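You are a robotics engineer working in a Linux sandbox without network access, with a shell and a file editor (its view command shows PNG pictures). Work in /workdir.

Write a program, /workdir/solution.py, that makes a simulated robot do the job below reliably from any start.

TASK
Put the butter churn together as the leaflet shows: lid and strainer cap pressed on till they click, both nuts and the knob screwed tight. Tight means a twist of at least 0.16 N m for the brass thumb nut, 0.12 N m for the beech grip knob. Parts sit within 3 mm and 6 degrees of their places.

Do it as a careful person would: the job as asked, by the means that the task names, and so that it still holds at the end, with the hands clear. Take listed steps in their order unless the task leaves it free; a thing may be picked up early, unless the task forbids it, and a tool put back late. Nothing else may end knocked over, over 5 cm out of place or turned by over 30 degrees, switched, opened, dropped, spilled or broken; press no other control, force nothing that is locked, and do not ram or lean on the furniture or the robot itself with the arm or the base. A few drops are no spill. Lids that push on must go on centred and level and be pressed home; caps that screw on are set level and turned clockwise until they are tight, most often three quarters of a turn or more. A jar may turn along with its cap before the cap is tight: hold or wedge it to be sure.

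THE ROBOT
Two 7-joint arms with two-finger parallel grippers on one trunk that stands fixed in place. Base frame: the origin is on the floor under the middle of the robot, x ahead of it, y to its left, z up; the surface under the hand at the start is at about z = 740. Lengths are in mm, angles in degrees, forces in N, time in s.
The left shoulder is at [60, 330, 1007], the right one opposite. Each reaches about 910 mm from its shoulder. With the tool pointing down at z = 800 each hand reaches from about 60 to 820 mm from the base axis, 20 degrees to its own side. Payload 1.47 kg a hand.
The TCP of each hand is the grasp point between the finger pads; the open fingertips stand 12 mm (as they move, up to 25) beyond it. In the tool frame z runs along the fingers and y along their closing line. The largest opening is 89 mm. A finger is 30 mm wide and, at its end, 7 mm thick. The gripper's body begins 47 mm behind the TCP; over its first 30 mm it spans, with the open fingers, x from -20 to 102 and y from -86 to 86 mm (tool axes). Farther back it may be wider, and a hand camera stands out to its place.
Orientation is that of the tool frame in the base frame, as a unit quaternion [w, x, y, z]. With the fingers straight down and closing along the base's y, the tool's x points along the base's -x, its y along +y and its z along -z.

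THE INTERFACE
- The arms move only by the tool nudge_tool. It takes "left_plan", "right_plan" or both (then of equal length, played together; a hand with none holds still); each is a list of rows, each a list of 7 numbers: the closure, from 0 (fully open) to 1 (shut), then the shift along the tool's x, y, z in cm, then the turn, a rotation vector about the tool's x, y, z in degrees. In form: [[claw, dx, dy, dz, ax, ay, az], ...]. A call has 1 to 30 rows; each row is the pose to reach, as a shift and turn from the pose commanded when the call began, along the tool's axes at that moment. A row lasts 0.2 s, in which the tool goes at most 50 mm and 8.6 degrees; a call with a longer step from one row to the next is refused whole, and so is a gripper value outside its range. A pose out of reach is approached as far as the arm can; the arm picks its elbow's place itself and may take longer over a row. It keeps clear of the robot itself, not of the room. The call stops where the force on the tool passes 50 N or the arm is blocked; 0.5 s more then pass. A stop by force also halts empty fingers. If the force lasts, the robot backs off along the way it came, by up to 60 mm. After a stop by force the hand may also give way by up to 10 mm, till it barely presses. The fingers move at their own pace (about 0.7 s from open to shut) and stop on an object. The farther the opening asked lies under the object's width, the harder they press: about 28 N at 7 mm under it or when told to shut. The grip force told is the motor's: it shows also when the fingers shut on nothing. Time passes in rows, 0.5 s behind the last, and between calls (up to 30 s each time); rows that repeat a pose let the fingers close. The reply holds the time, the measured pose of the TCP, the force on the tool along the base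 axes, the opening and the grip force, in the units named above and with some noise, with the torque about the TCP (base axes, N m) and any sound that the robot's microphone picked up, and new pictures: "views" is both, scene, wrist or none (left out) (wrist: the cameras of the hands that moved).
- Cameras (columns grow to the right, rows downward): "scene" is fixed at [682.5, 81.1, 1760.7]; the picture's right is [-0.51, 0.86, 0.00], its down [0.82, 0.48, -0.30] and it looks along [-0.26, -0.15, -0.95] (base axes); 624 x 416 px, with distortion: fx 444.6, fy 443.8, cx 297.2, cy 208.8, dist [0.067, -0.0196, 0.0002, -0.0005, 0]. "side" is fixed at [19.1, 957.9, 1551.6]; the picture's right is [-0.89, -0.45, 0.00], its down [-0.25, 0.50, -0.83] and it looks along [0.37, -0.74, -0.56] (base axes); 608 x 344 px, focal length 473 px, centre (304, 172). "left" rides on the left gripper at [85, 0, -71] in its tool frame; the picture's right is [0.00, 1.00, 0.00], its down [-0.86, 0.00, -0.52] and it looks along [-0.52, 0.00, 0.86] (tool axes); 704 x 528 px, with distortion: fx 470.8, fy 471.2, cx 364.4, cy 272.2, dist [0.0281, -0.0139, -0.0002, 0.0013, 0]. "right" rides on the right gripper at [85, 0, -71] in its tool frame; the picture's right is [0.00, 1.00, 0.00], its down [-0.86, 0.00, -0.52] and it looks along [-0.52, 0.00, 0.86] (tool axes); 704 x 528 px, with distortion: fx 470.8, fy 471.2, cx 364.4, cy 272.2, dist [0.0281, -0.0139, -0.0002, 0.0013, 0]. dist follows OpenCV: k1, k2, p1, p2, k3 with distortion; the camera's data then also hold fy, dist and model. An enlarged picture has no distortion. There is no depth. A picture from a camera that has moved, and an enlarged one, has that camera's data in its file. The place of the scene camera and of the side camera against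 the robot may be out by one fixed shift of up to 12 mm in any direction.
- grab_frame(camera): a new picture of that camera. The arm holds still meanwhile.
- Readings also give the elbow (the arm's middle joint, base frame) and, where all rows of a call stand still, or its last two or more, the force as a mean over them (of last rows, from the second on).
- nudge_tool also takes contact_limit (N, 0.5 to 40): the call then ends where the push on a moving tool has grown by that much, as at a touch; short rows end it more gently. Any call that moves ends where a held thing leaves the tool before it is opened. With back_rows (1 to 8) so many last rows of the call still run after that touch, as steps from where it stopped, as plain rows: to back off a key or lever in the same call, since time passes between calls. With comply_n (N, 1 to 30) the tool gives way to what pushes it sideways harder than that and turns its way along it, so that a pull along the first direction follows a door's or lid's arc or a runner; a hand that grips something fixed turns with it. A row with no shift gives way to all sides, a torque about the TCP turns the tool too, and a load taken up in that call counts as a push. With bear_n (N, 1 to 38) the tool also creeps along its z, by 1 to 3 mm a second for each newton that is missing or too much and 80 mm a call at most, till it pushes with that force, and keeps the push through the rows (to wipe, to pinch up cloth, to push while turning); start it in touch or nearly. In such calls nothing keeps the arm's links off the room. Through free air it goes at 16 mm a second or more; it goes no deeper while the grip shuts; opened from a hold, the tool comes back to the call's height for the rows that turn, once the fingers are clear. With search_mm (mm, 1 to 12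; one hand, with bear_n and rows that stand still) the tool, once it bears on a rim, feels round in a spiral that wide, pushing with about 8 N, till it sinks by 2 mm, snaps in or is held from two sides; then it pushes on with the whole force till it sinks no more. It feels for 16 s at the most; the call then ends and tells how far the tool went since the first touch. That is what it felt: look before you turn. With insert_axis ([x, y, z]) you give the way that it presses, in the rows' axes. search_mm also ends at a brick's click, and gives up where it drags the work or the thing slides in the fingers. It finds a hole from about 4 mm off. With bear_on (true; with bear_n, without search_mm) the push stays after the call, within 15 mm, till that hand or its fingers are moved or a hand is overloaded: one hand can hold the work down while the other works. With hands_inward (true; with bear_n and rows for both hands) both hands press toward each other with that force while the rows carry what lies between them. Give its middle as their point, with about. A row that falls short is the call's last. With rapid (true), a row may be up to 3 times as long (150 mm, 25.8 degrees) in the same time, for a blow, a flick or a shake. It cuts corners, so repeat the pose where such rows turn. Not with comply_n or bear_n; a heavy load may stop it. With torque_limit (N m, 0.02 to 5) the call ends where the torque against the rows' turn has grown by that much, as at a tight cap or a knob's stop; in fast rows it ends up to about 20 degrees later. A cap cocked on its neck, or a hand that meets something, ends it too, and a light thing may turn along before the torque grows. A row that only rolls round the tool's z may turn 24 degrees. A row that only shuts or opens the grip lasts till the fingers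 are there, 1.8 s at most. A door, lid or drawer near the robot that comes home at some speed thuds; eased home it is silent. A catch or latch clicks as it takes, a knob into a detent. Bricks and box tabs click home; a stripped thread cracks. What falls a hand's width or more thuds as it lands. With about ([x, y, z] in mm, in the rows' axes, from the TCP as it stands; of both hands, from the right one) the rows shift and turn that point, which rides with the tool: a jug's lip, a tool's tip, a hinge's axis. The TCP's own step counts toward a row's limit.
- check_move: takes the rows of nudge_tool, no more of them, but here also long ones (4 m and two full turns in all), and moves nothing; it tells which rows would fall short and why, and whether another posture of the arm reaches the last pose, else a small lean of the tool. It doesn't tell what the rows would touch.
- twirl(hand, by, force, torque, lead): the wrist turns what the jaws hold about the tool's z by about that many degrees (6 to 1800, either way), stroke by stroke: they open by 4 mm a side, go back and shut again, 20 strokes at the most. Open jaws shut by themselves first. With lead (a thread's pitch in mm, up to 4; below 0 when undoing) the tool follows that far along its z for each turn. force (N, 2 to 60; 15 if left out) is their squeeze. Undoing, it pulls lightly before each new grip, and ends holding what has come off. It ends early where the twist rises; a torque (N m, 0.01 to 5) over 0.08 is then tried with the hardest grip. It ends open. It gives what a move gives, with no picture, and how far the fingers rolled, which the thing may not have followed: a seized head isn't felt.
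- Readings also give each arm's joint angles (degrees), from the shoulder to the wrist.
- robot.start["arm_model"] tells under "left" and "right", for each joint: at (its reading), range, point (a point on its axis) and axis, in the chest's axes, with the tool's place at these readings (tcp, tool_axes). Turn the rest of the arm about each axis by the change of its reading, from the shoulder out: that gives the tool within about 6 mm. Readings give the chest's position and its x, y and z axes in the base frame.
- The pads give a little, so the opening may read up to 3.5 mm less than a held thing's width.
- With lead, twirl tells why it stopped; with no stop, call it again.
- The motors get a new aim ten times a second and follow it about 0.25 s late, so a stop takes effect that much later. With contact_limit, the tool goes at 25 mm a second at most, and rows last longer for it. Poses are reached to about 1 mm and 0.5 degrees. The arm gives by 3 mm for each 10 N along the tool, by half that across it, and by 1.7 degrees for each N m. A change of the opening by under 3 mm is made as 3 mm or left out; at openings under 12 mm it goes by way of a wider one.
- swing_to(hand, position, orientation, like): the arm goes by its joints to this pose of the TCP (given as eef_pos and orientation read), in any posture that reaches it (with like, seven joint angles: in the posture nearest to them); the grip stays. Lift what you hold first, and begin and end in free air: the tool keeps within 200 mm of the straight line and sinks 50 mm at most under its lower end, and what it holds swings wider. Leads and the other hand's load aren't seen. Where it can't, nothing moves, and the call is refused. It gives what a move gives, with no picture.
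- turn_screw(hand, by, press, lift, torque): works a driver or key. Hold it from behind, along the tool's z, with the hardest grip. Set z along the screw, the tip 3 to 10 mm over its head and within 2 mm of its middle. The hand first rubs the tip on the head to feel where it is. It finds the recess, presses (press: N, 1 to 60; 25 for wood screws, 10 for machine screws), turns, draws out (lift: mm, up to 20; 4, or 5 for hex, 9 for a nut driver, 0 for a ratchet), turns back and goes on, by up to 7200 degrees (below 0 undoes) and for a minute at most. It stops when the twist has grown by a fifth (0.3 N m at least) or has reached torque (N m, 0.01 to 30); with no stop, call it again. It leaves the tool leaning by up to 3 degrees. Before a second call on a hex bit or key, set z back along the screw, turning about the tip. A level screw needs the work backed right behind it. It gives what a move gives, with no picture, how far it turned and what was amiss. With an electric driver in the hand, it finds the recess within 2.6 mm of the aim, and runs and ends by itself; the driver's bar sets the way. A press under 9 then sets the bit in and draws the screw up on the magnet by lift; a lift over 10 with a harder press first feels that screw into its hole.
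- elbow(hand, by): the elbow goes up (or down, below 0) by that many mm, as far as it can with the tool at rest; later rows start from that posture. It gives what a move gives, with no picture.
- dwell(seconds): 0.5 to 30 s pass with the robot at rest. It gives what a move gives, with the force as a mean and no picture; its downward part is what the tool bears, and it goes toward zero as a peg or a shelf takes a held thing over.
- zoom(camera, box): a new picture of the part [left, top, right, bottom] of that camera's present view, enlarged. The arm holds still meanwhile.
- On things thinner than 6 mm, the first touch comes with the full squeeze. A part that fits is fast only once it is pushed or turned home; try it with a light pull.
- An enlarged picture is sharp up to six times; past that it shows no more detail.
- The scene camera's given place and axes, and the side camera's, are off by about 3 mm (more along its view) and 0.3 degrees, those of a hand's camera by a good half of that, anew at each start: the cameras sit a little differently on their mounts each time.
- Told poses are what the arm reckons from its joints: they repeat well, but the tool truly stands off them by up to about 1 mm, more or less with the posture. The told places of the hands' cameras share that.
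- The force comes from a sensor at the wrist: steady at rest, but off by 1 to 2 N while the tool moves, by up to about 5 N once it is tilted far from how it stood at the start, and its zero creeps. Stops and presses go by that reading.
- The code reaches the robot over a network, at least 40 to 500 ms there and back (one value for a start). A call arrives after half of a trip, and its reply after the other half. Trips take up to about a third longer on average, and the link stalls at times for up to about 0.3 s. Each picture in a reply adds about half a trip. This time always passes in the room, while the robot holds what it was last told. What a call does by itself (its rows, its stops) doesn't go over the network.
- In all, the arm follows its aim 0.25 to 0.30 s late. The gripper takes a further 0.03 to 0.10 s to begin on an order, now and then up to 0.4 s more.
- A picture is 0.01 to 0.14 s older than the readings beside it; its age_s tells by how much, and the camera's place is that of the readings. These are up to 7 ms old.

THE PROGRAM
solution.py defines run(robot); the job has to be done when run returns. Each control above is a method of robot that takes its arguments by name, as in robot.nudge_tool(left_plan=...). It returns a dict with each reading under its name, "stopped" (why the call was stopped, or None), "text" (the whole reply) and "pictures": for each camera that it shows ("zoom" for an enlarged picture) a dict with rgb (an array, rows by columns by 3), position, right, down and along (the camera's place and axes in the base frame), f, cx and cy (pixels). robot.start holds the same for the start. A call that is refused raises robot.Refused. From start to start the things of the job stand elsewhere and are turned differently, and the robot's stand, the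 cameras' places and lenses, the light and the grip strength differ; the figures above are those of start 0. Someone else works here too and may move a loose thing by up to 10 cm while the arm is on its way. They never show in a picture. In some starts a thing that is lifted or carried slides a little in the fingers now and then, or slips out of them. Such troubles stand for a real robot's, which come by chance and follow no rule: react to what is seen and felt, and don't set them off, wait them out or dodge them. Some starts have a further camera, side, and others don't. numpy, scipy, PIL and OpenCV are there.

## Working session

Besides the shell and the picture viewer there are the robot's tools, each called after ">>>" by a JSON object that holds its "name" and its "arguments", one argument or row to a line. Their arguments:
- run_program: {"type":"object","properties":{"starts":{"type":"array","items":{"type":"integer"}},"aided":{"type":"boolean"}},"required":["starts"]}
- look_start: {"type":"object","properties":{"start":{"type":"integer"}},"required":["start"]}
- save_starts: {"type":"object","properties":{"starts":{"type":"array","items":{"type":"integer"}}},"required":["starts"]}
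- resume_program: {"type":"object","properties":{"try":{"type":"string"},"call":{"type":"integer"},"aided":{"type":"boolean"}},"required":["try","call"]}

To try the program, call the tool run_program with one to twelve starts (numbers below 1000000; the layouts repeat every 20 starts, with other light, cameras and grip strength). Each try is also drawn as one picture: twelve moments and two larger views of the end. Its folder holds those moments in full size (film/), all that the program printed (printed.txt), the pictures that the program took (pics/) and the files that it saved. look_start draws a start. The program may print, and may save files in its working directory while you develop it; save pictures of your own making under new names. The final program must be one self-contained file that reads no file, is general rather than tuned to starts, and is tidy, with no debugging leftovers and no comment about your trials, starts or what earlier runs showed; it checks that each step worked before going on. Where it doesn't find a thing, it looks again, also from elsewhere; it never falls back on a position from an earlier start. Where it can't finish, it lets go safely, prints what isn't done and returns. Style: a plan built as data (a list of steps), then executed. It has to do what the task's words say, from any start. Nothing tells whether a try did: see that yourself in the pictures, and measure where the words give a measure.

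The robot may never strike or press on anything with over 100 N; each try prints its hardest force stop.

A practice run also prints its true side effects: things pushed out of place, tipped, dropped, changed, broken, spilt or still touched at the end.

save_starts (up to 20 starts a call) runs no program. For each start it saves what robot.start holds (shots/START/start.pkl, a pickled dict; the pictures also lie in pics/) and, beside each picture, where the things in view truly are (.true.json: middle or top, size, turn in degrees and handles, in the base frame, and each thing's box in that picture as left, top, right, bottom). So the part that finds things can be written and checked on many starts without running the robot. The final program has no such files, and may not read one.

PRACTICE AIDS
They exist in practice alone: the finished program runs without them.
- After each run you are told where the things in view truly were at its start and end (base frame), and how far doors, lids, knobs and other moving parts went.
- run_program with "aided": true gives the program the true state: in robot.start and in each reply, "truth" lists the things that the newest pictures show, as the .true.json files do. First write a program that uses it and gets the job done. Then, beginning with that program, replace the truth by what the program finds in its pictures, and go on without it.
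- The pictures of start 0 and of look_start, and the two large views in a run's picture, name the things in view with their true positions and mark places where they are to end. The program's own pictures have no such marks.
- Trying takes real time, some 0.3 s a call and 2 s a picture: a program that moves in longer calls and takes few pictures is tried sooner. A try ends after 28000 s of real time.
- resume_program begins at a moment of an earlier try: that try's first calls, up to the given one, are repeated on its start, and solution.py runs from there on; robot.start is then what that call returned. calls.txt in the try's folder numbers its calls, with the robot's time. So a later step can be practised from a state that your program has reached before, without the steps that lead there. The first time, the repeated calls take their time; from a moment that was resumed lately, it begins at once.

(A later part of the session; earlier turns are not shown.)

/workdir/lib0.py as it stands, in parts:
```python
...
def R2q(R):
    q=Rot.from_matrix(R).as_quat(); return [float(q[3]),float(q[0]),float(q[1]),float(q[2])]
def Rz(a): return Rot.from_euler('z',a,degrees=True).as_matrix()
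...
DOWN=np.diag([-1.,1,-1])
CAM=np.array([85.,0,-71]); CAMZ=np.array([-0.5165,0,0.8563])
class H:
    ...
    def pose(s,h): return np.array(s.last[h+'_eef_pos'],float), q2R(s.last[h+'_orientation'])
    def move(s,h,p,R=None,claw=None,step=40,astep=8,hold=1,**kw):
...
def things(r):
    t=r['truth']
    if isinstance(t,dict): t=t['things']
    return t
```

```bash
cd /workdir; cat > mont.py <<'E'
import sys,glob
from PIL import Image, ImageDraw
def mont(files,out,cols=3,w=660,rot=False):
    ims=[Image.open(f).convert('RGB') for f in files]
    h=int(w*0.75)
    W=Image.new('RGB',(cols*w,((len(ims)+cols-1)//cols)*h))
    for k,i in enumerate(ims):
        s=min(w/i.size[0],h/i.size[1]); i=i.resize((int(i.size[0]*s),int(i.size[1]*s)),Image.LANCZOS)
        if rot: i=i.rotate(180)
        ImageDraw.Draw(i).text((3,3),files[k].split('/')[-1],fill=(255,255,0))
        W.paste(i,(k%cols*w,k//cols*h))
    W.save(out)
if __name__=='__main__':
    a=sys.argv[1:]
    mont(a[4:],a[0],int(a[1]),int(a[2]),a[3]=='1')
E
F=($(ls runs/004_start0/pics/*zoom.png)); echo ${#F[@]}
python3 mont.py /tmp/m1.png 2 700 1 ${F[@]:0:4}; python3 mont.py /tmp/m2.png 4 480 1 ${F[@]:4:8};  python3 mont.py /tmp/m3.png 3 600 1 ${F[@]:12:6}; python3 mont.py /tmp/m4.png 4 480 1 ${F[@]:18:8}
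```

```text
26
```

View /tmp/m1.png

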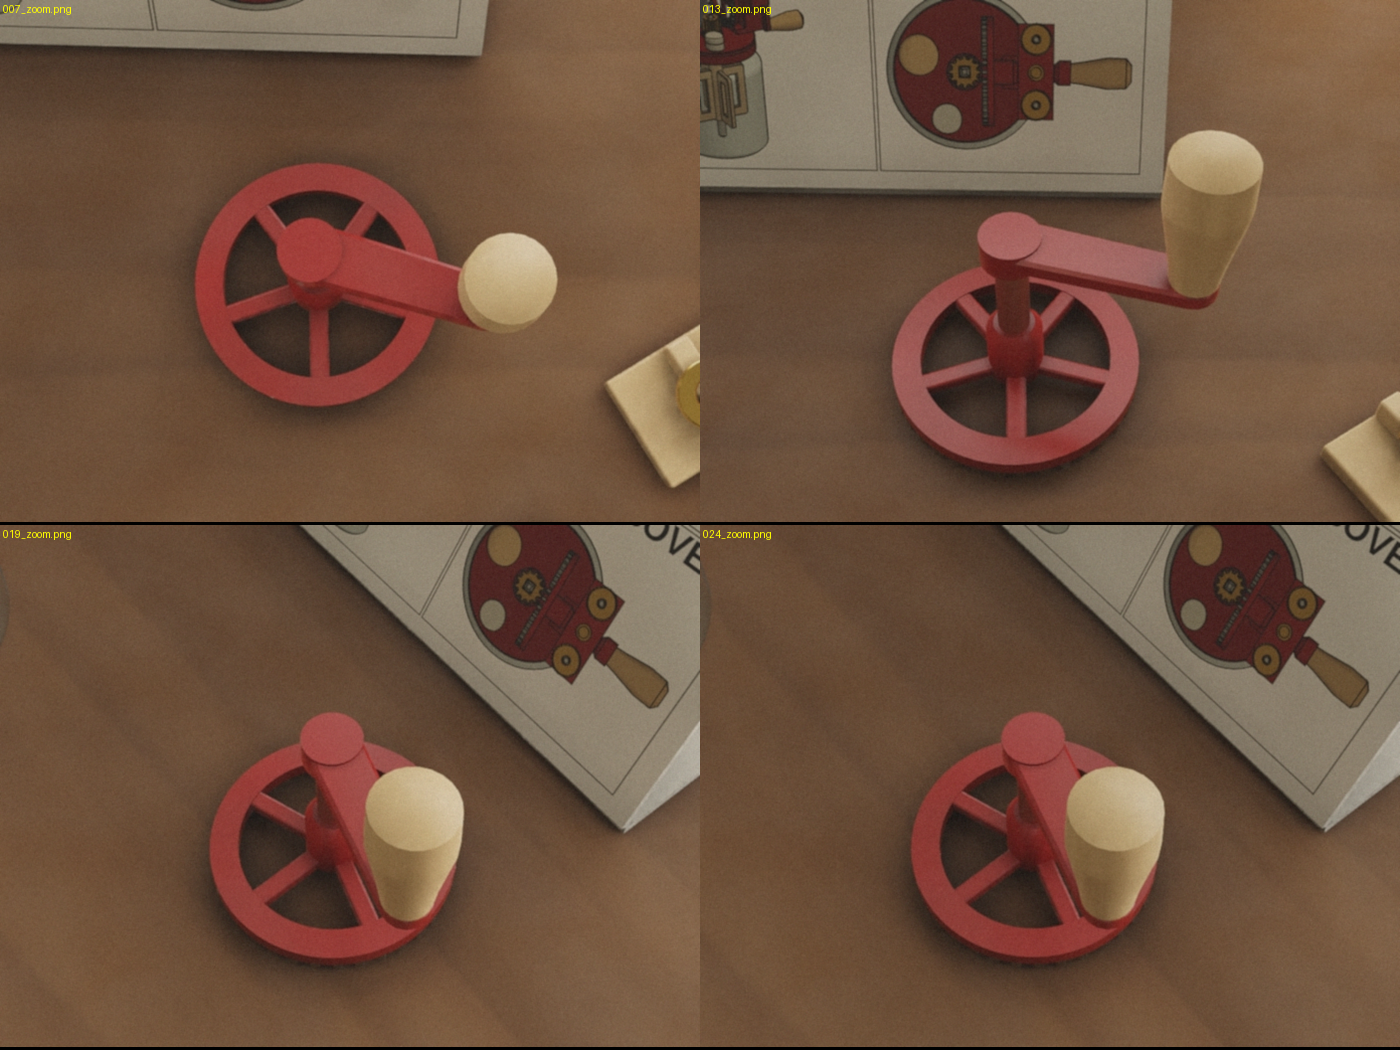

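View /tmp/m2.png

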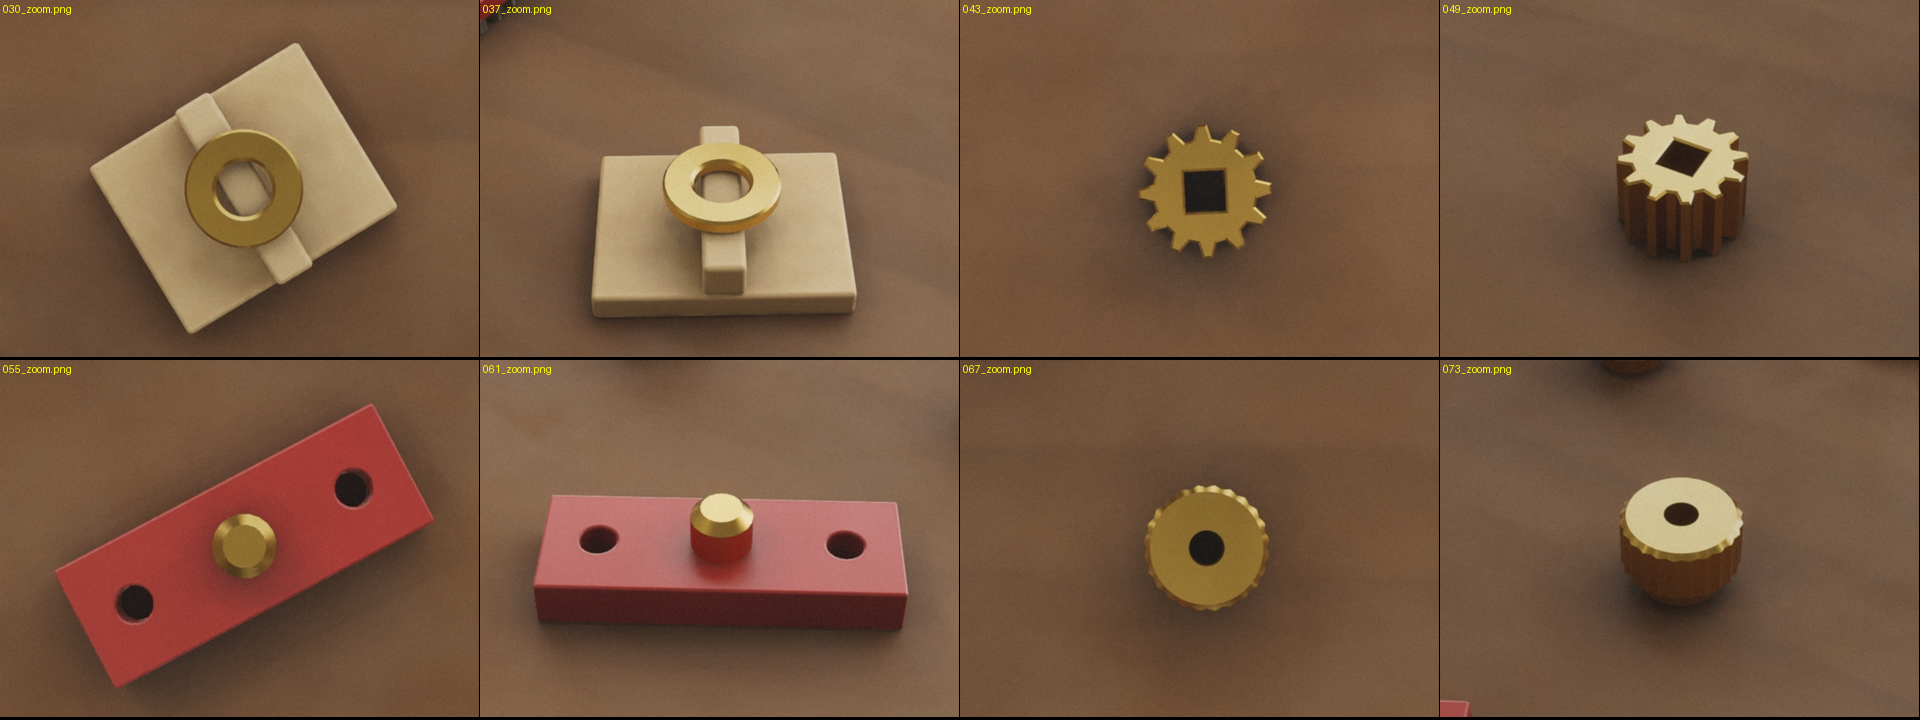

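View /tmp/m3.png

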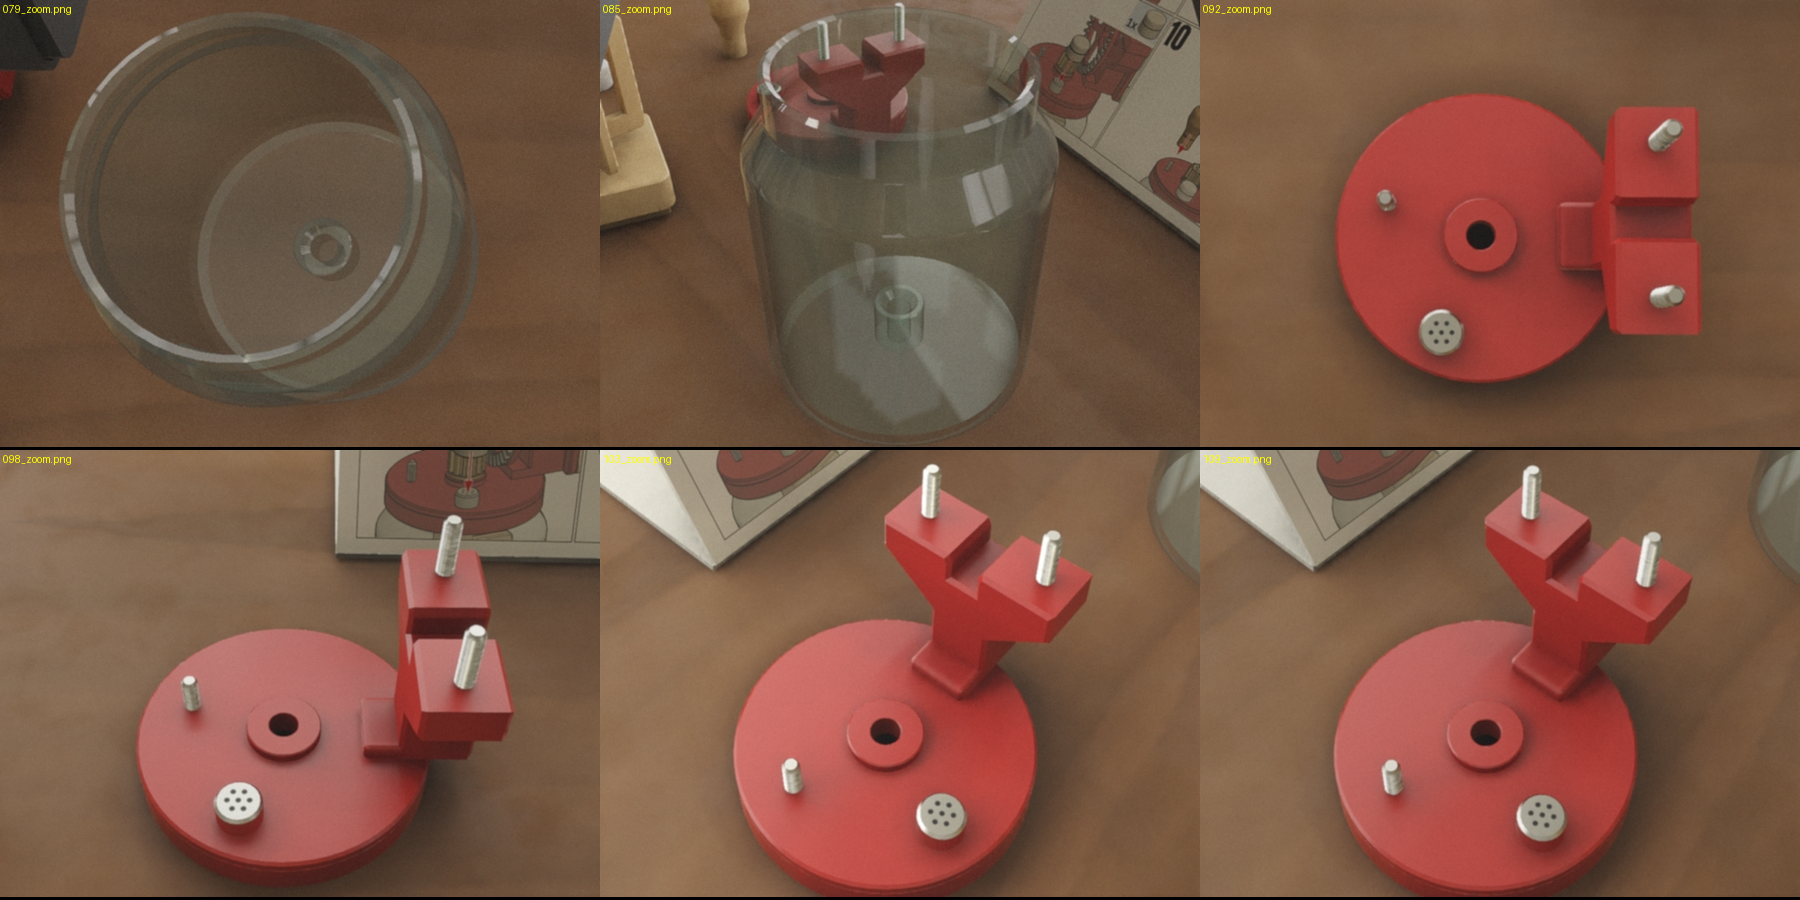

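View /tmp/m4.png

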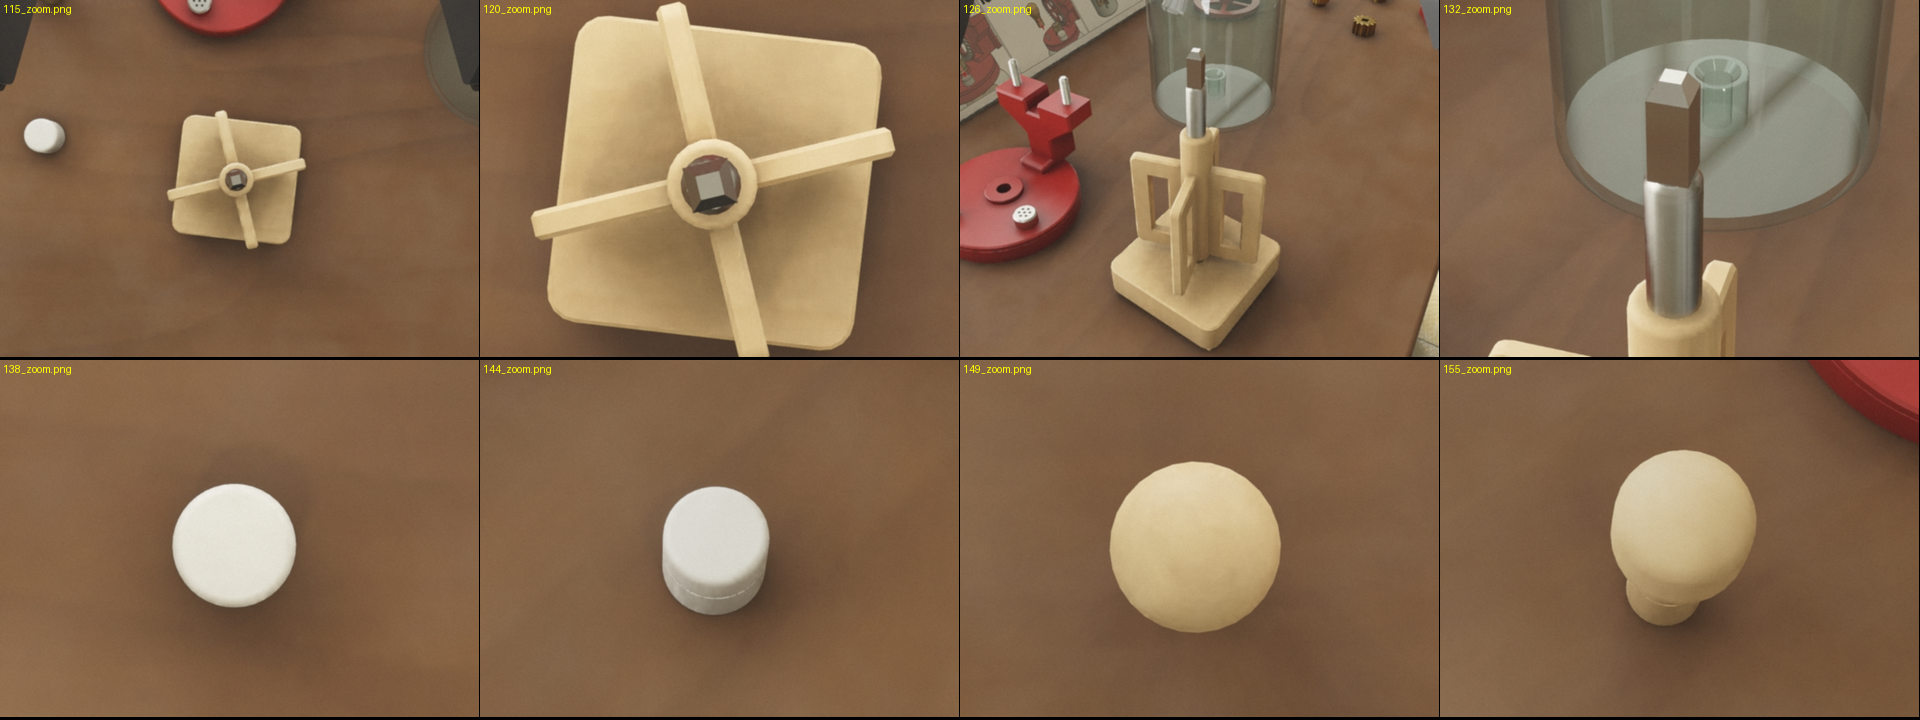

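```bash
cd /workdir
cat lib0.py > solution.py; cat >> solution.py <<'E'
def look_R(along,down):
    a=np.array(along,float); a/=np.linalg.norm(a); d=np.array(down,float); d-=a*(d@a); d/=np.linalg.norm(d)
    r=np.cross(d,a)
    C=np.stack([r,d,a],1)
    Ct=np.stack([[0,1,0],[-0.8563,0,-0.5165],CAMZ],1)
    U,_,Vt=np.linalg.svd(C@Ct.T); return U@Vt
def run(robot):
    h=H(robot)
    T={t['name']:np.array(t['centre']) for t in things(robot.start)}
    h.move('left',[420,100,1050],DOWN,hold=3)
    print('base',h.pose('left')[0])
    for d in [(0,0,0),(0.5,0,0),(0.5,0,0),(0.5,0,0),(-0.5,0,0),(-0.5,0,0),(-0.5,0,0),(0,0.3,0),(0,0.3,0),(0,-0.3,0),(0,-0.3,0),(0,0,0.5),(0,0,0.5),(0,0,-0.5),(0,0,-0.5),(10,0,0),(-10,0,0),(0,10,0),(0,-10,0),(0,0,10),(0,0,-10),(0,0,0)]:
        r=robot.nudge_tool(left_plan=[[0,d[0]/10,d[1]/10,d[2]/10,0,0,0]]*2); h.last=r
        print(d,r['left_eef_pos'],r['left_orientation'],r['left_ft_force'],r['clock'])
    R=look_R([0,1,0],[0,0,1])
    tg=np.array([420,100,1070.])
    p=tg-R@(CAM+CAMZ*300)
    r=robot.swing_to(hand='right',position=p.tolist(),orientation=R2q(R)); h.last=r
    print(r['text'])
    h.move('right',p,R,hold=3)
    for yaw in (0,90):
        h.move('left',[420,100,1050],Rz(yaw)@DOWN,hold=3)
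        for c in (0,0.3,0.6,0.74,0.9,1.0) if yaw==90 else (0,0.74):
            r=h.move('left',[420,100,1050],claw=c,hold=5)
            print(yaw,c,r['left_gripper_width'],r['left_gripper_force'],r['left_eef_pos'],r['left_orientation'])
            if c in (0,0.74): robot.grab_frame(camera='left')
            if c in (0,0.74): robot.grab_frame(camera='right')
            robot.zoom(camera='right',box=[364-130,272-100,364+130,272+95])
E
```

```text
(no output)
```

>>> {"name": "run_program", "arguments": {
  "starts": [0],
  "aided": true
}}

```text
start 0: the program ran to its end; ended at 59 s after 51 calls; force stops 0; side effects: none; picture: runs/006_start0/film.png
truly, at the start (base frame, mm): glass churn jar middle [532.0, 14.0, 811.0], turned -103.0 degrees; beech dasher middle [439.0, 204.0, 828.0], turned -76.0 degrees; brass washer middle [582.0, -298.0, 755.0], turned -59.0 degrees; brass pinion middle [453.0, -189.0, 748.0], turned -87.0 degrees; crank wheel middle [615.0, -184.0, 795.0], turned -106.0 degrees; red bearing bar middle [382.0, -248.0, 749.0], turned 28.0 degrees; red churn lid middle [594.0, 211.0, 786.0], turned -90.0 degrees; brass thumb nut middle [522.0, -236.0, 748.0], turned -106.0 degrees; brass thumb nut middle [462.0, -284.0, 748.0], turned -97.0 degrees; white strainer cap middle [469.0, 339.0, 748.0], turned -98.0 degrees; beech grip knob middle [574.0, 337.0, 768.0], turned -126.0 degrees; washer rest middle [582.0, -298.0, 747.0], turned -59.0 degrees; dasher block middle [439.0, 204.0, 753.0], turned -96.0 degrees
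truly, at the end (base frame, mm): glass churn jar middle [532.0, 14.0, 811.0], turned -103.0 degrees; beech dasher middle [439.0, 204.0, 828.0], turned -76.0 degrees; brass washer middle [582.0, -298.0, 755.0], turned -59.0 degrees; brass pinion middle [453.0, -189.0, 748.0], turned -87.0 degrees; crank wheel middle [615.0, -184.0, 795.0], turned -106.0 degrees; red bearing bar middle [382.0, -248.0, 749.0], turned 28.0 degrees; red churn lid middle [594.0, 211.0, 786.0], turned -90.0 degrees; brass thumb nut middle [522.0, -236.0, 748.0], turned -106.0 degrees; brass thumb nut middle [462.0, -284.0, 748.0], turned -97.0 degrees; white strainer cap middle [469.0, 339.0, 748.0], turned -98.0 degrees; beech grip knob middle [574.0, 337.0, 768.0], turned -126.0 degrees; dasher block middle [439.0, 204.0, 753.0], turned -96.0 degrees; washer rest middle [582.0, -298.0, 747.0], turned -59.0 degrees
, 0.0, 0.1] 9.4
(0, 0.3, 0) [419.8, 100.3, 1049.9] [-0.001, 0.0, 1.0, 0.0] [0.1, -0.1, 0.0] 10.5
(0, 0.3, 0) [419.9, 100.3, 1049.9] [-0.001, 0.0, 1.0, 0.0] [-0.1, 0.0, 0.0] 11.6
(0, -0.3, 0) [419.9, 100.3, 1049.9] [-0.001, 0.0, 1.0, 0.0] [0.1, 0.0, 0.1] 12.7
(0, -0.3, 0) [419.9, 100.3, 1049.9] [-0.001, 0.0, 1.0, 0.0] [-0.1, -0.1, 0.0] 13.8
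(0, 0, 0.5) [419.9, 100.3, 1049.9] [-0.001, 0.0, 1.0, 0.0] [0.0, -0.1, 0.1] 14.9
(0, 0, 0.5) [419.9, 100.4, 1048.9] [-0.001, 0.0, 1.0, 0.0] [0.0, -0.2, -0.2] 16.0
(0, 0, -0.5) [419.9, 100.5, 1050.1] [-0.001, 0.0, 1.0, 0.0] [0.1, -0.2, -0.1] 17.1
(0, 0, -0.5) [419.9, 100.5, 1050.0] [-0.001, 0.0, 1.0, 0.0] [-0.1, -0.3, -0.1] 18.2
(10, 0, 0) [409.9, 99.9, 1050.4] [-0.001, 0.0, 1.0, 0.0] [-0.2, 0.1, 0.0] 19.3
(-10, 0, 0) [419.7, 100.0, 1050.4] [-0.001, 0.0, 1.0, 0.0] [-0.1, -0.2, 0.0] 20.4
(0, 10, 0) [419.7, 109.7, 1050.1] [-0.001, 0.0, 1.0, 0.0] [0.0, 0.0, -0.1] 21.5
(0, -10, 0) [419.5, 99.4, 1049.9] [-0.001, 0.0, 1.0, 0.0] [0.2, -0.1, -0.2] 22.6
(0, 0, 10) [419.9, 99.4, 1040.1] [-0.001, 0.0, 1.0, 0.0] [-0.1, -0.1, -0.2] 23.8
(0, 0, -10) [419.5, 99.9, 1050.2] [-0.001, 0.0, 1.0, 0.0] [-0.1, -0.4, -0.1] 24.8
(0, 0, 0) [419.5, 99.9, 1050.0] [-0.001, 0.0, 1.0, 0.0] [-0.1, -0.1, -0.1] 25.9
clock: 31.0
left_eef_pos: [419.6, 100.0, 1050.0]
left_orientation: [-0.001, 0.0, 1.0, 0.0]
left_ft_force: [0.1, 0.1, 0.1]
left_wrist_torque: [-0.01, 0.02, 0.0]
left_gripper_width: 88.8
left_gripper_force: 0.1
left_joint angles: [37.2, -10.1, -4.2, 114.0, -0.7, 76.1, -146.8]
left_elbow: [63.0, 333.1, 1305.0]
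right_eef_pos: [419.8, -94.7, 1106.1]
right_orientation: [-0.347, 0.617, -0.617, -0.345]
right_ft_force: [-0.4, 0.4, 0.5]
right_wrist_torque: [-0.09, -0.05, -0.1]
right_gripper_width: 88.8
right_gripper_force: 0.0
right_joint angles: [-0.8, -21.8, 6.3, 132.1, 63.8, 76.1, 74.3]
right_elbow: [-1.0, -323.0, 1297.9]
chest position: [-0.1, 0.2, 1007.0]
chest axes: [[1.0, 0.0, 0.0], [0.0, 1.0, 0.0], [0.0, 0.0, 1.0]]
0 0 88.8 0.2 [420.8, 100.3, 1050.3] [-0.001, 0.0, 1.0, 0.0]
0 0.74 22.8 0.0 [419.8, 100.1, 1050.1] [-0.001, 0.0, 1.0, 0.0]
90 0 88.8 0.1 [419.9, 100.0, 1049.8] [0.002, -0.707, 0.707, -0.001]
90 0.3 62.8 0.1 [419.9, 100.0, 1049.8] [0.002, -0.707, 0.707, -0.001]
90 0.6 35.6 0.1 [419.9, 100.0, 1049.8] [0.002, -0.707, 0.707, -0.001]
90 0.74 22.8 0.1 [420.0, 99.9, 1050.7] [0.002, -0.707, 0.707, -0.001]
90 0.9 9.7 0.1 [420.3, 100.0, 1049.8] [0.002, -0.707, 0.707, -0.001]
90 1.0 0.0 22.7 [420.3, 100.0, 1049.8] [0.002, -0.707, 0.707, -0.001]
```

```bash
cd /workdir; head -9 runs/006_start0/printed.txt; ls runs/006_start0/pics/*.png | tail -17 | xargs -n1 basename | tr '\n' ' '; F=($(ls runs/006_start0/pics/*zoom.png)); L=($(ls runs/006_start0/pics/*left.png)); python3 mont.py /tmp/m1.png 3 600 1 ${F[0]} ${F[1]} ${F[2]} ${F[5]} ${L[1]} ${L[2]}
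```

```text
base [ 419.9  100.5 1049.9]
(0, 0, 0) [419.8, 100.5, 1050.0] [-0.001, 0.0, 1.0, 0.0] [-0.3, -0.1, 0.1] 2.8
(0.5, 0, 0) [419.8, 100.5, 1049.9] [-0.001, 0.0, 1.0, 0.0] [0.1, -0.1, 0.0] 3.9
(0.5, 0, 0) [418.8, 99.7, 1050.0] [-0.001, 0.0, 1.0, 0.0] [-0.1, -0.1, -0.1] 5.0
(0.5, 0, 0) [418.9, 99.8, 1050.0] [-0.001, 0.0, 1.0, 0.0] [0.0, -0.4, -0.1] 6.1
(-0.5, 0, 0) [418.9, 99.8, 1050.0] [-0.001, 0.0, 1.0, 0.0] [-0.3, -0.2, 0.1] 7.2
(-0.5, 0, 0) [418.9, 99.8, 1050.0] [-0.001, 0.0, 1.0, 0.0] [-0.1, 0.0, 0.0] 8.3
(-0.5, 0, 0) [419.9, 100.3, 1050.0] [-0.001, 0.0, 1.0, 0.0] [0.0, 0.0, 0.1] 9.4
(0, 0.3, 0) [419.8, 100.3, 1049.9] [-0.001, 0.0, 1.0, 0.0] [0.1, -0.1, 0.0] 10.5
000_side.png 033_left.png 035_right.png 036_zoom.png 038_left.png 039_right.png 040_zoom.png 044_left.png 045_right.png 046_zoom.png 049_zoom.png 051_zoom.png 053_left.png 055_right.png 056_zoom.png 058_zoom.png 061_zoom.png 
```

View /tmp/m1.png

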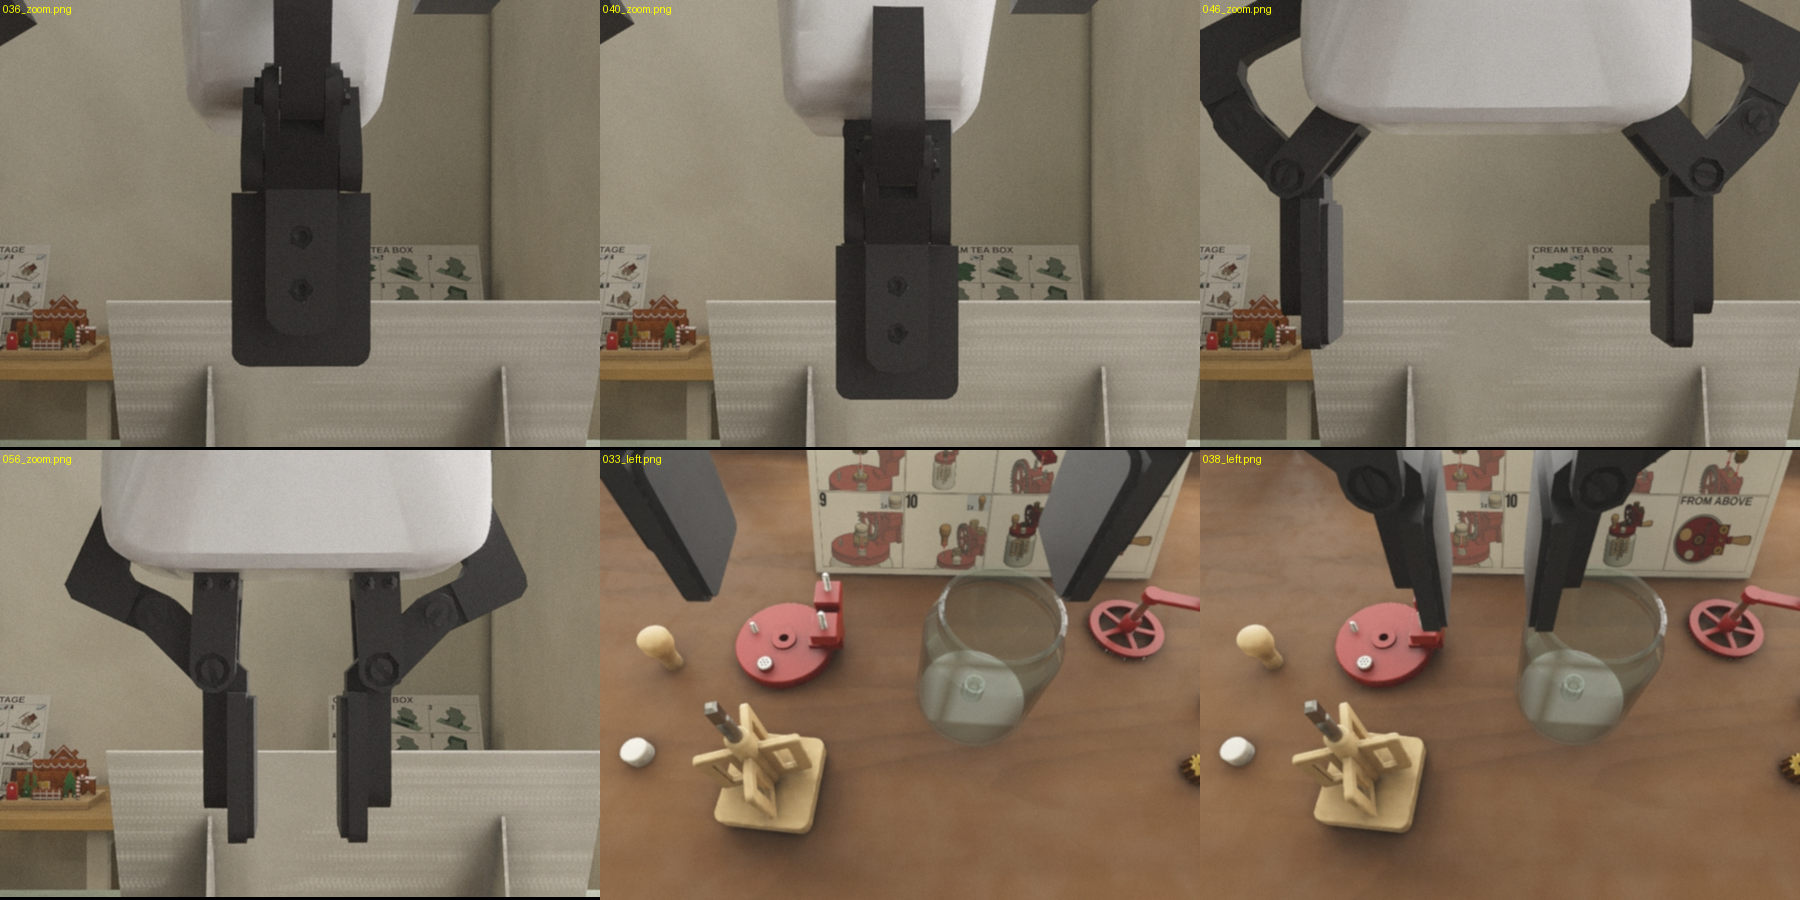

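```bash
cd /workdir; cat >> lib0.py <<'E'
def look_R(along,down):
    a=np.array(along,float); a/=np.linalg.norm(a); d=np.array(down,float); d-=a*(d@a); d/=np.linalg.norm(d)
    r=np.cross(d,a)
    C=np.stack([r,d,a],1)
    Ct=np.stack([[0,1,0],[-0.8563,0,-0.5165],CAMZ],1)
    U,_,Vt=np.linalg.svd(C@Ct.T); return U@Vt
def cl(w): return float(np.clip(1-w/89.,0,1))
E
cat lib0.py > solution.py; cat >> solution.py <<'E'
def run(robot):
    h=H(robot)
    h.move('left',[370,60,900],DOWN,hold=3)
    def N(rows,c=0,**kw):
        r=robot.nudge_tool(left_plan=[[c,d[0]/10,d[1]/10,d[2]/10,0,0,0] for d in rows],**kw); h.last=r; return r
    print('A',[N([(0,0,-2),(0,0,0),(0,0,0)])['left_eef_pos'] for i in range(6)])
    print('B',[N([(2,2,0),(0,0,0),(0,0,0)])['left_eef_pos'] for i in range(6)])
    print('C',[N([(-2,-2,0),(0,0,0),(0,0,0)])['left_eef_pos'] for i in range(6)])
    print('D',[N([(0,0,-2),(0.2,0,0),(0.2,0,0)])['left_eef_pos'] for i in range(8)])
    print('E',[N([(0,0,1),(0,0,2),(0,0,2)])['left_eef_pos'] for i in range(10)])
    print('F',[N([(0,0,1),(0,0,2),(0,0,2)],contact_limit=5)['left_eef_pos'] for i in range(5)])
    for w in (89,70,50,36,26,16,8):
        h.move('left',[370,60,775],DOWN,claw=cl(w),hold=4)
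        r=N([(0,0,k) for k in range(1,30)],c=cl(w),contact_limit=3)
        r2=robot.dwell(seconds=0.5); h.last=r2
        print(w,r['left_gripper_width'],r['left_eef_pos'],r['left_ft_force'],r2['left_eef_pos'],r2['left_ft_force'],r['stopped'])
        r=N([(0,0,0)]*2,c=cl(w)); print('   ',r['left_eef_pos'],r['left_ft_force'])
        r=N([(0,0,2)]*3,c=cl(w)); print('   ',r['left_eef_pos'],r['left_ft_force'])
        r=N([(0,0,-2)]*3,c=cl(w)); print('   ',r['left_eef_pos'],r['left_ft_force'])
        N([(0,0,-10)]*1,c=cl(w))
    print(r['text'])
E
```

```text
(no output)
```

>>> {"name": "run_program", "arguments": {
  "starts": [0],
  "aided": true
}}

```text
start 0: the program ran to its end; ended at 135 s after 91 calls; force stops 0; side effects: none; picture: runs/007_start0/film.png
truly, at the start (base frame, mm): glass churn jar middle [532.0, 14.0, 811.0], turned -103.0 degrees; beech dasher middle [439.0, 204.0, 828.0], turned -76.0 degrees; brass washer middle [582.0, -298.0, 755.0], turned -59.0 degrees; brass pinion middle [453.0, -189.0, 748.0], turned -87.0 degrees; crank wheel middle [615.0, -184.0, 795.0], turned -106.0 degrees; red bearing bar middle [382.0, -248.0, 749.0], turned 28.0 degrees; red churn lid middle [594.0, 211.0, 786.0], turned -90.0 degrees; brass thumb nut middle [522.0, -236.0, 748.0], turned -106.0 degrees; brass thumb nut middle [462.0, -284.0, 748.0], turned -97.0 degrees; white strainer cap middle [469.0, 339.0, 748.0], turned -98.0 degrees; beech grip knob middle [574.0, 337.0, 768.0], turned -126.0 degrees; washer rest middle [582.0, -298.0, 747.0], turned -59.0 degrees; dasher block middle [439.0, 204.0, 753.0], turned -96.0 degrees
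truly, at the end (base frame, mm): glass churn jar middle [532.0, 14.0, 811.0], turned -103.0 degrees; beech dasher middle [439.0, 204.0, 828.0], turned -76.0 degrees; brass washer middle [582.0, -298.0, 755.0], turned -59.0 degrees; brass pinion middle [453.0, -189.0, 748.0], turned -87.0 degrees; crank wheel middle [615.0, -184.0, 795.0], turned -106.0 degrees; red bearing bar middle [382.0, -248.0, 749.0], turned 28.0 degrees; red churn lid middle [594.0, 211.0, 786.0], turned -90.0 degrees; brass thumb nut middle [522.0, -236.0, 748.0], turned -106.0 degrees; brass thumb nut middle [462.0, -284.0, 748.0], turned -97.0 degrees; white strainer cap middle [469.0, 339.0, 748.0], turned -98.0 degrees; beech grip knob middle [574.0, 337.0, 768.0], turned -126.0 degrees; dasher block middle [439.0, 204.0, 753.0], turned -96.0 degrees; washer rest middle [582.0, -298.0, 747.0], turned -59.0 degrees; leaflet middle [798.0, -20.0, 873.0], turned -91.0 degrees
ar along as the tool got
    [370.5, 59.6, 762.7] [0.0, -0.1, 0.3]
    [370.5, 59.4, 762.6] [-1.1, 0.7, 4.7]
    [370.5, 59.5, 762.7] [0.2, 0.0, 0.6]
36 36.1 [370.8, 59.2, 764.2] [0.1, -0.2, 0.6] [370.8, 59.3, 764.2] [0.1, -0.2, 0.1] stopped in row 13 (left hand): the force on the tool changed by as much as was asked; the commanded pose now lies on the row's line, as far along as the tool got
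    [370.8, 59.3, 764.2] [0.0, -0.1, 0.1]
    [370.8, 59.1, 764.1] [-1.2, 0.9, 4.6]
    [370.8, 59.1, 764.2] [0.3, -0.2, 0.3]
26 26.0 [370.1, 60.1, 764.9] [0.3, 0.0, 0.2] [370.0, 60.1, 764.9] [0.0, -0.1, 0.2] stopped in row 12 (left hand): the force on the tool changed by as much as was asked; the commanded pose now lies on the row's line, as far along as the tool got
    [370.0, 60.1, 764.9] [0.1, 0.0, 0.2]
    [370.0, 59.9, 764.8] [-1.4, 0.9, 4.5]
    [370.0, 59.9, 764.9] [0.2, -0.3, 0.3]
16 16.1 [370.8, 59.2, 765.2] [-0.1, 0.0, 0.2] [370.8, 59.1, 765.2] [0.0, 0.2, -0.1] stopped in row 12 (left hand): the force on the tool changed by as much as was asked; the commanded pose now lies on the row's line, as far along as the tool got
    [370.8, 59.1, 765.2] [0.0, 0.1, 0.1]
    [370.9, 59.2, 765.1] [-0.3, -0.2, 3.7]
    [370.3, 59.8, 765.2] [0.2, 0.0, -0.1]
8 8.1 [370.5, 59.7, 764.9] [0.0, 0.0, -0.1] [370.4, 59.8, 764.9] [0.0, -0.2, 0.0] stopped in row 13 (left hand): the force on the tool changed by as much as was asked; the commanded pose now lies on the row's line, as far along as the tool got
    [370.4, 59.7, 764.9] [-0.2, -0.1, -0.1]
    [370.5, 59.6, 764.9] [-1.5, 1.3, 4.7]
    [370.5, 59.7, 764.9] [-0.1, -0.1, 0.0]
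clock: 133.7
left_eef_pos: [370.5, 59.7, 764.9]
left_orientation: [0.0, -0.001, 1.0, -0.001]
left_ft_force: [-0.1, -0.1, 0.0]
left_mean force: [-0.01, -0.1, 0.16]
left_wrist_torque: [0.0, -0.02, 0.0]
left_gripper_width: 8.1
left_gripper_force: 0.0
left_joint angles: [36.8, 12.0, 4.1, 141.2, -1.8, 26.7, -137.6]
left_elbow: [147.9, 260.0, 1283.2]
right_eef_pos: [416.2, -201.4, 1050.6]
right_orientation: [0.0, -0.001, 1.0, -0.002]
right_ft_force: [-0.2, 0.4, 0.3]
right_mean force: [-0.06, 0.36, 0.22]
right_wrist_torque: [-0.06, -0.04, 0.01]
right_gripper_width: 88.8
right_gripper_force: 0.0
right_joint angles: [80.6, -32.0, -47.2, 121.6, -23.3, 82.1, -138.6]
right_elbow: [78.0, -460.1, 1274.0]
left joints allow a turn about the tool's z of: [40.0, -360.0]
chest position: [-0.1, 0.2, 1007.0]
chest axes: [[1.0, 0.0, 0.0], [0.0, 1.0, 0.0], [0.0, 0.0, 1.0]]
```

```bash
cd /workdir; head -22 runs/007_start0/printed.txt | cut -c1-420
```

```text
A [[370.1, 59.8, 900.0], [370.0, 59.9, 900.0], [369.9, 60.0, 899.9], [369.7, 60.2, 900.2], [369.7, 60.2, 900.1], [369.9, 60.1, 900.1]]
B [[369.6, 59.9, 900.1], [369.7, 59.8, 900.1], [370.3, 60.3, 900.0], [370.1, 60.0, 900.1], [369.8, 60.0, 900.1], [370.1, 59.6, 900.0]]
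C [[369.6, 60.2, 899.9], [370.3, 60.3, 900.1], [370.3, 60.3, 900.5], [370.4, 60.0, 900.2], [370.4, 60.2, 900.0], [370.1, 60.1, 899.6]]
D [[369.9, 60.4, 900.6], [370.0, 60.5, 899.9], [368.6, 59.9, 900.0], [368.6, 60.1, 899.9], [368.7, 60.1, 899.8], [368.5, 60.2, 900.0], [368.4, 60.3, 899.9], [368.3, 60.4, 899.8]]
E [[368.6, 60.2, 897.9], [368.9, 60.0, 895.7], [368.8, 60.2, 893.7], [368.8, 60.2, 891.7], [368.8, 60.2, 889.6], [368.9, 60.1, 887.9], [368.5, 60.2, 886.5], [368.8, 60.1, 884.2], [368.6, 60.2, 882.4], [368.7, 60.3, 880.2]]
F [[369.0, 60.0, 877.7], [368.0, 60.0, 876.1], [367.9, 59.9, 873.5], [368.3, 59.7, 871.5], [368.3, 59.8, 869.7]]
89 88.8 [370.4, 60.1, 752.2] [0.0, -0.2, 0.9] [370.4, 60.1, 752.2] [0.2, -0.2, 0.9] stopped in row 25 (left hand): the force on the tool changed by as much as was asked; the commanded pose now lies on the row's line, as far along as the tool got
    [370.4, 60.1, 752.2] [0.2, -0.2, 0.9]
    [370.4, 60.1, 752.2] [-1.3, 1.2, 5.0]
    [370.4, 60.1, 752.2] [-0.1, 0.1, 0.4]
70 69.9 [370.6, 59.3, 758.5] [-0.1, -0.2, 0.4] [370.6, 59.4, 758.5] [-0.1, -0.1, 0.1] stopped in row 19 (left hand): the force on the tool changed by as much as was asked; the commanded pose now lies on the row's line, as far along as the tool got
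    [370.6, 59.4, 758.5] [-0.1, 0.1, 0.3]
    [370.7, 59.2, 758.4] [-1.7, 1.1, 4.5]
    [370.7, 59.1, 758.5] [-0.3, -0.2, 0.3]
50 49.9 [370.5, 59.6, 762.7] [0.0, -0.2, 0.6] [370.5, 59.6, 762.7] [0.0, -0.4, 0.5] stopped in row 14 (left hand): the force on the tool changed by as much as was asked; the commanded pose now lies on the row's line, as far along as the tool got
    [370.5, 59.6, 762.7] [0.0, -0.1, 0.3]
    [370.5, 59.4, 762.6] [-1.1, 0.7, 4.7]
    [370.5, 59.5, 762.7] [0.2, 0.0, 0.6]
36 36.1 [370.8, 59.2, 764.2] [0.1, -0.2, 0.6] [370.8, 59.3, 764.2] [0.1, -0.2, 0.1] stopped in row 13 (left hand): the force on the tool changed by as much as was asked; the commanded pose now lies on the row's line, as far along as the tool got
    [370.8, 59.3, 764.2] [0.0, -0.1, 0.1]
    [370.8, 59.1, 764.1] [-1.2, 0.9, 4.6]
    [370.8, 59.1, 764.2] [0.3, -0.2, 0.3]
```

```bash
cd /workdir; cat > dev.py <<'E'
import json,numpy as np,cv2,glob,os
from lib0 import *
def load(path):
    path=path.replace('.png','')
    d=json.load(open(path+'.json'))
    for k in ('position','right','down','along'): d[k]=np.array(d[k],float)
    d['rgb']=cv2.imread(path+'.png')[:,:,::-1].copy()
    return d
def ray(p,u,v):
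    d=p['along']+p['right']*(u-p['cx'])/p['f']+p['down']*(v-p['cy'])/p.get('fy',p['f']); return d/np.linalg.norm(d)
def tri(obs):
    A=np.zeros((3,3));b=np.zeros(3)
    for p,u,v in obs:
        d=ray(p,u,v); M=np.eye(3)-np.outer(d,d); A+=M; b+=M@p['position']
    return np.linalg.solve(A,b)
def un(p,u,v,w):  # montage (rotated, width w) -> picture pixel
    H,W=p['rgb'].shape[:2]; s=min(w/W,int(w*.75)/H); return p,W-u/s-0.5,H-v/s-0.5
E
python3 -c "
from dev import *
np.set_printoptions(precision=1,suppress=True)
P='runs/004_start0/pics/'
a,b,c=[load(P+n+'_zoom') for n in ('092','098','103')]
F={'hole':[(280,235),(284,275),(285,281)],'A':[(473,130),(454,71),(332,20)],'B':[(476,297),(477,182),(453,87)],'knobstud':[(184,197),(189,231),(191,314)],'strainer':[(241,332),(238,351),(341,366)],
'cornerOutNear':[(500,333),(513,262),(492,123)],'cornerInFar':[(416,108),(405,101),(285,65)]}
for k,v in F.items(): print(k,tri([un(p,*x,600) for p,x in zip((a,b,c),v)]))
a,b,c=[load(P+n+'_zoom') for n in ('007','013','019')]
F={'hub':[(310,250),(310,236),(332,213)],'handle':[(510,278),(516,162),(415,284)],'wheel':[(317,284),(315,361),(335,323)]}
for k,v in F.items(): print(k,tri([un(p,*x,700) for p,x in zip((a,b,c),v)]))
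"

```

```text
hole [593.3 216.6 758. ]
A [617.1 163.2 831. ]
B [568.8 163.2 831. ]
knobstud [605.5 250.8 768.1]
strainer [558.1 231.  762.7]
cornerOutNear [558.3 150.9 810.1]
cornerInFar [627.9 175.4 810.6]
hub [ 616.8 -173.4  803.8]
handle [ 602.1 -223.8  845.1]
wheel [ 617.4 -173.   741.1]
```

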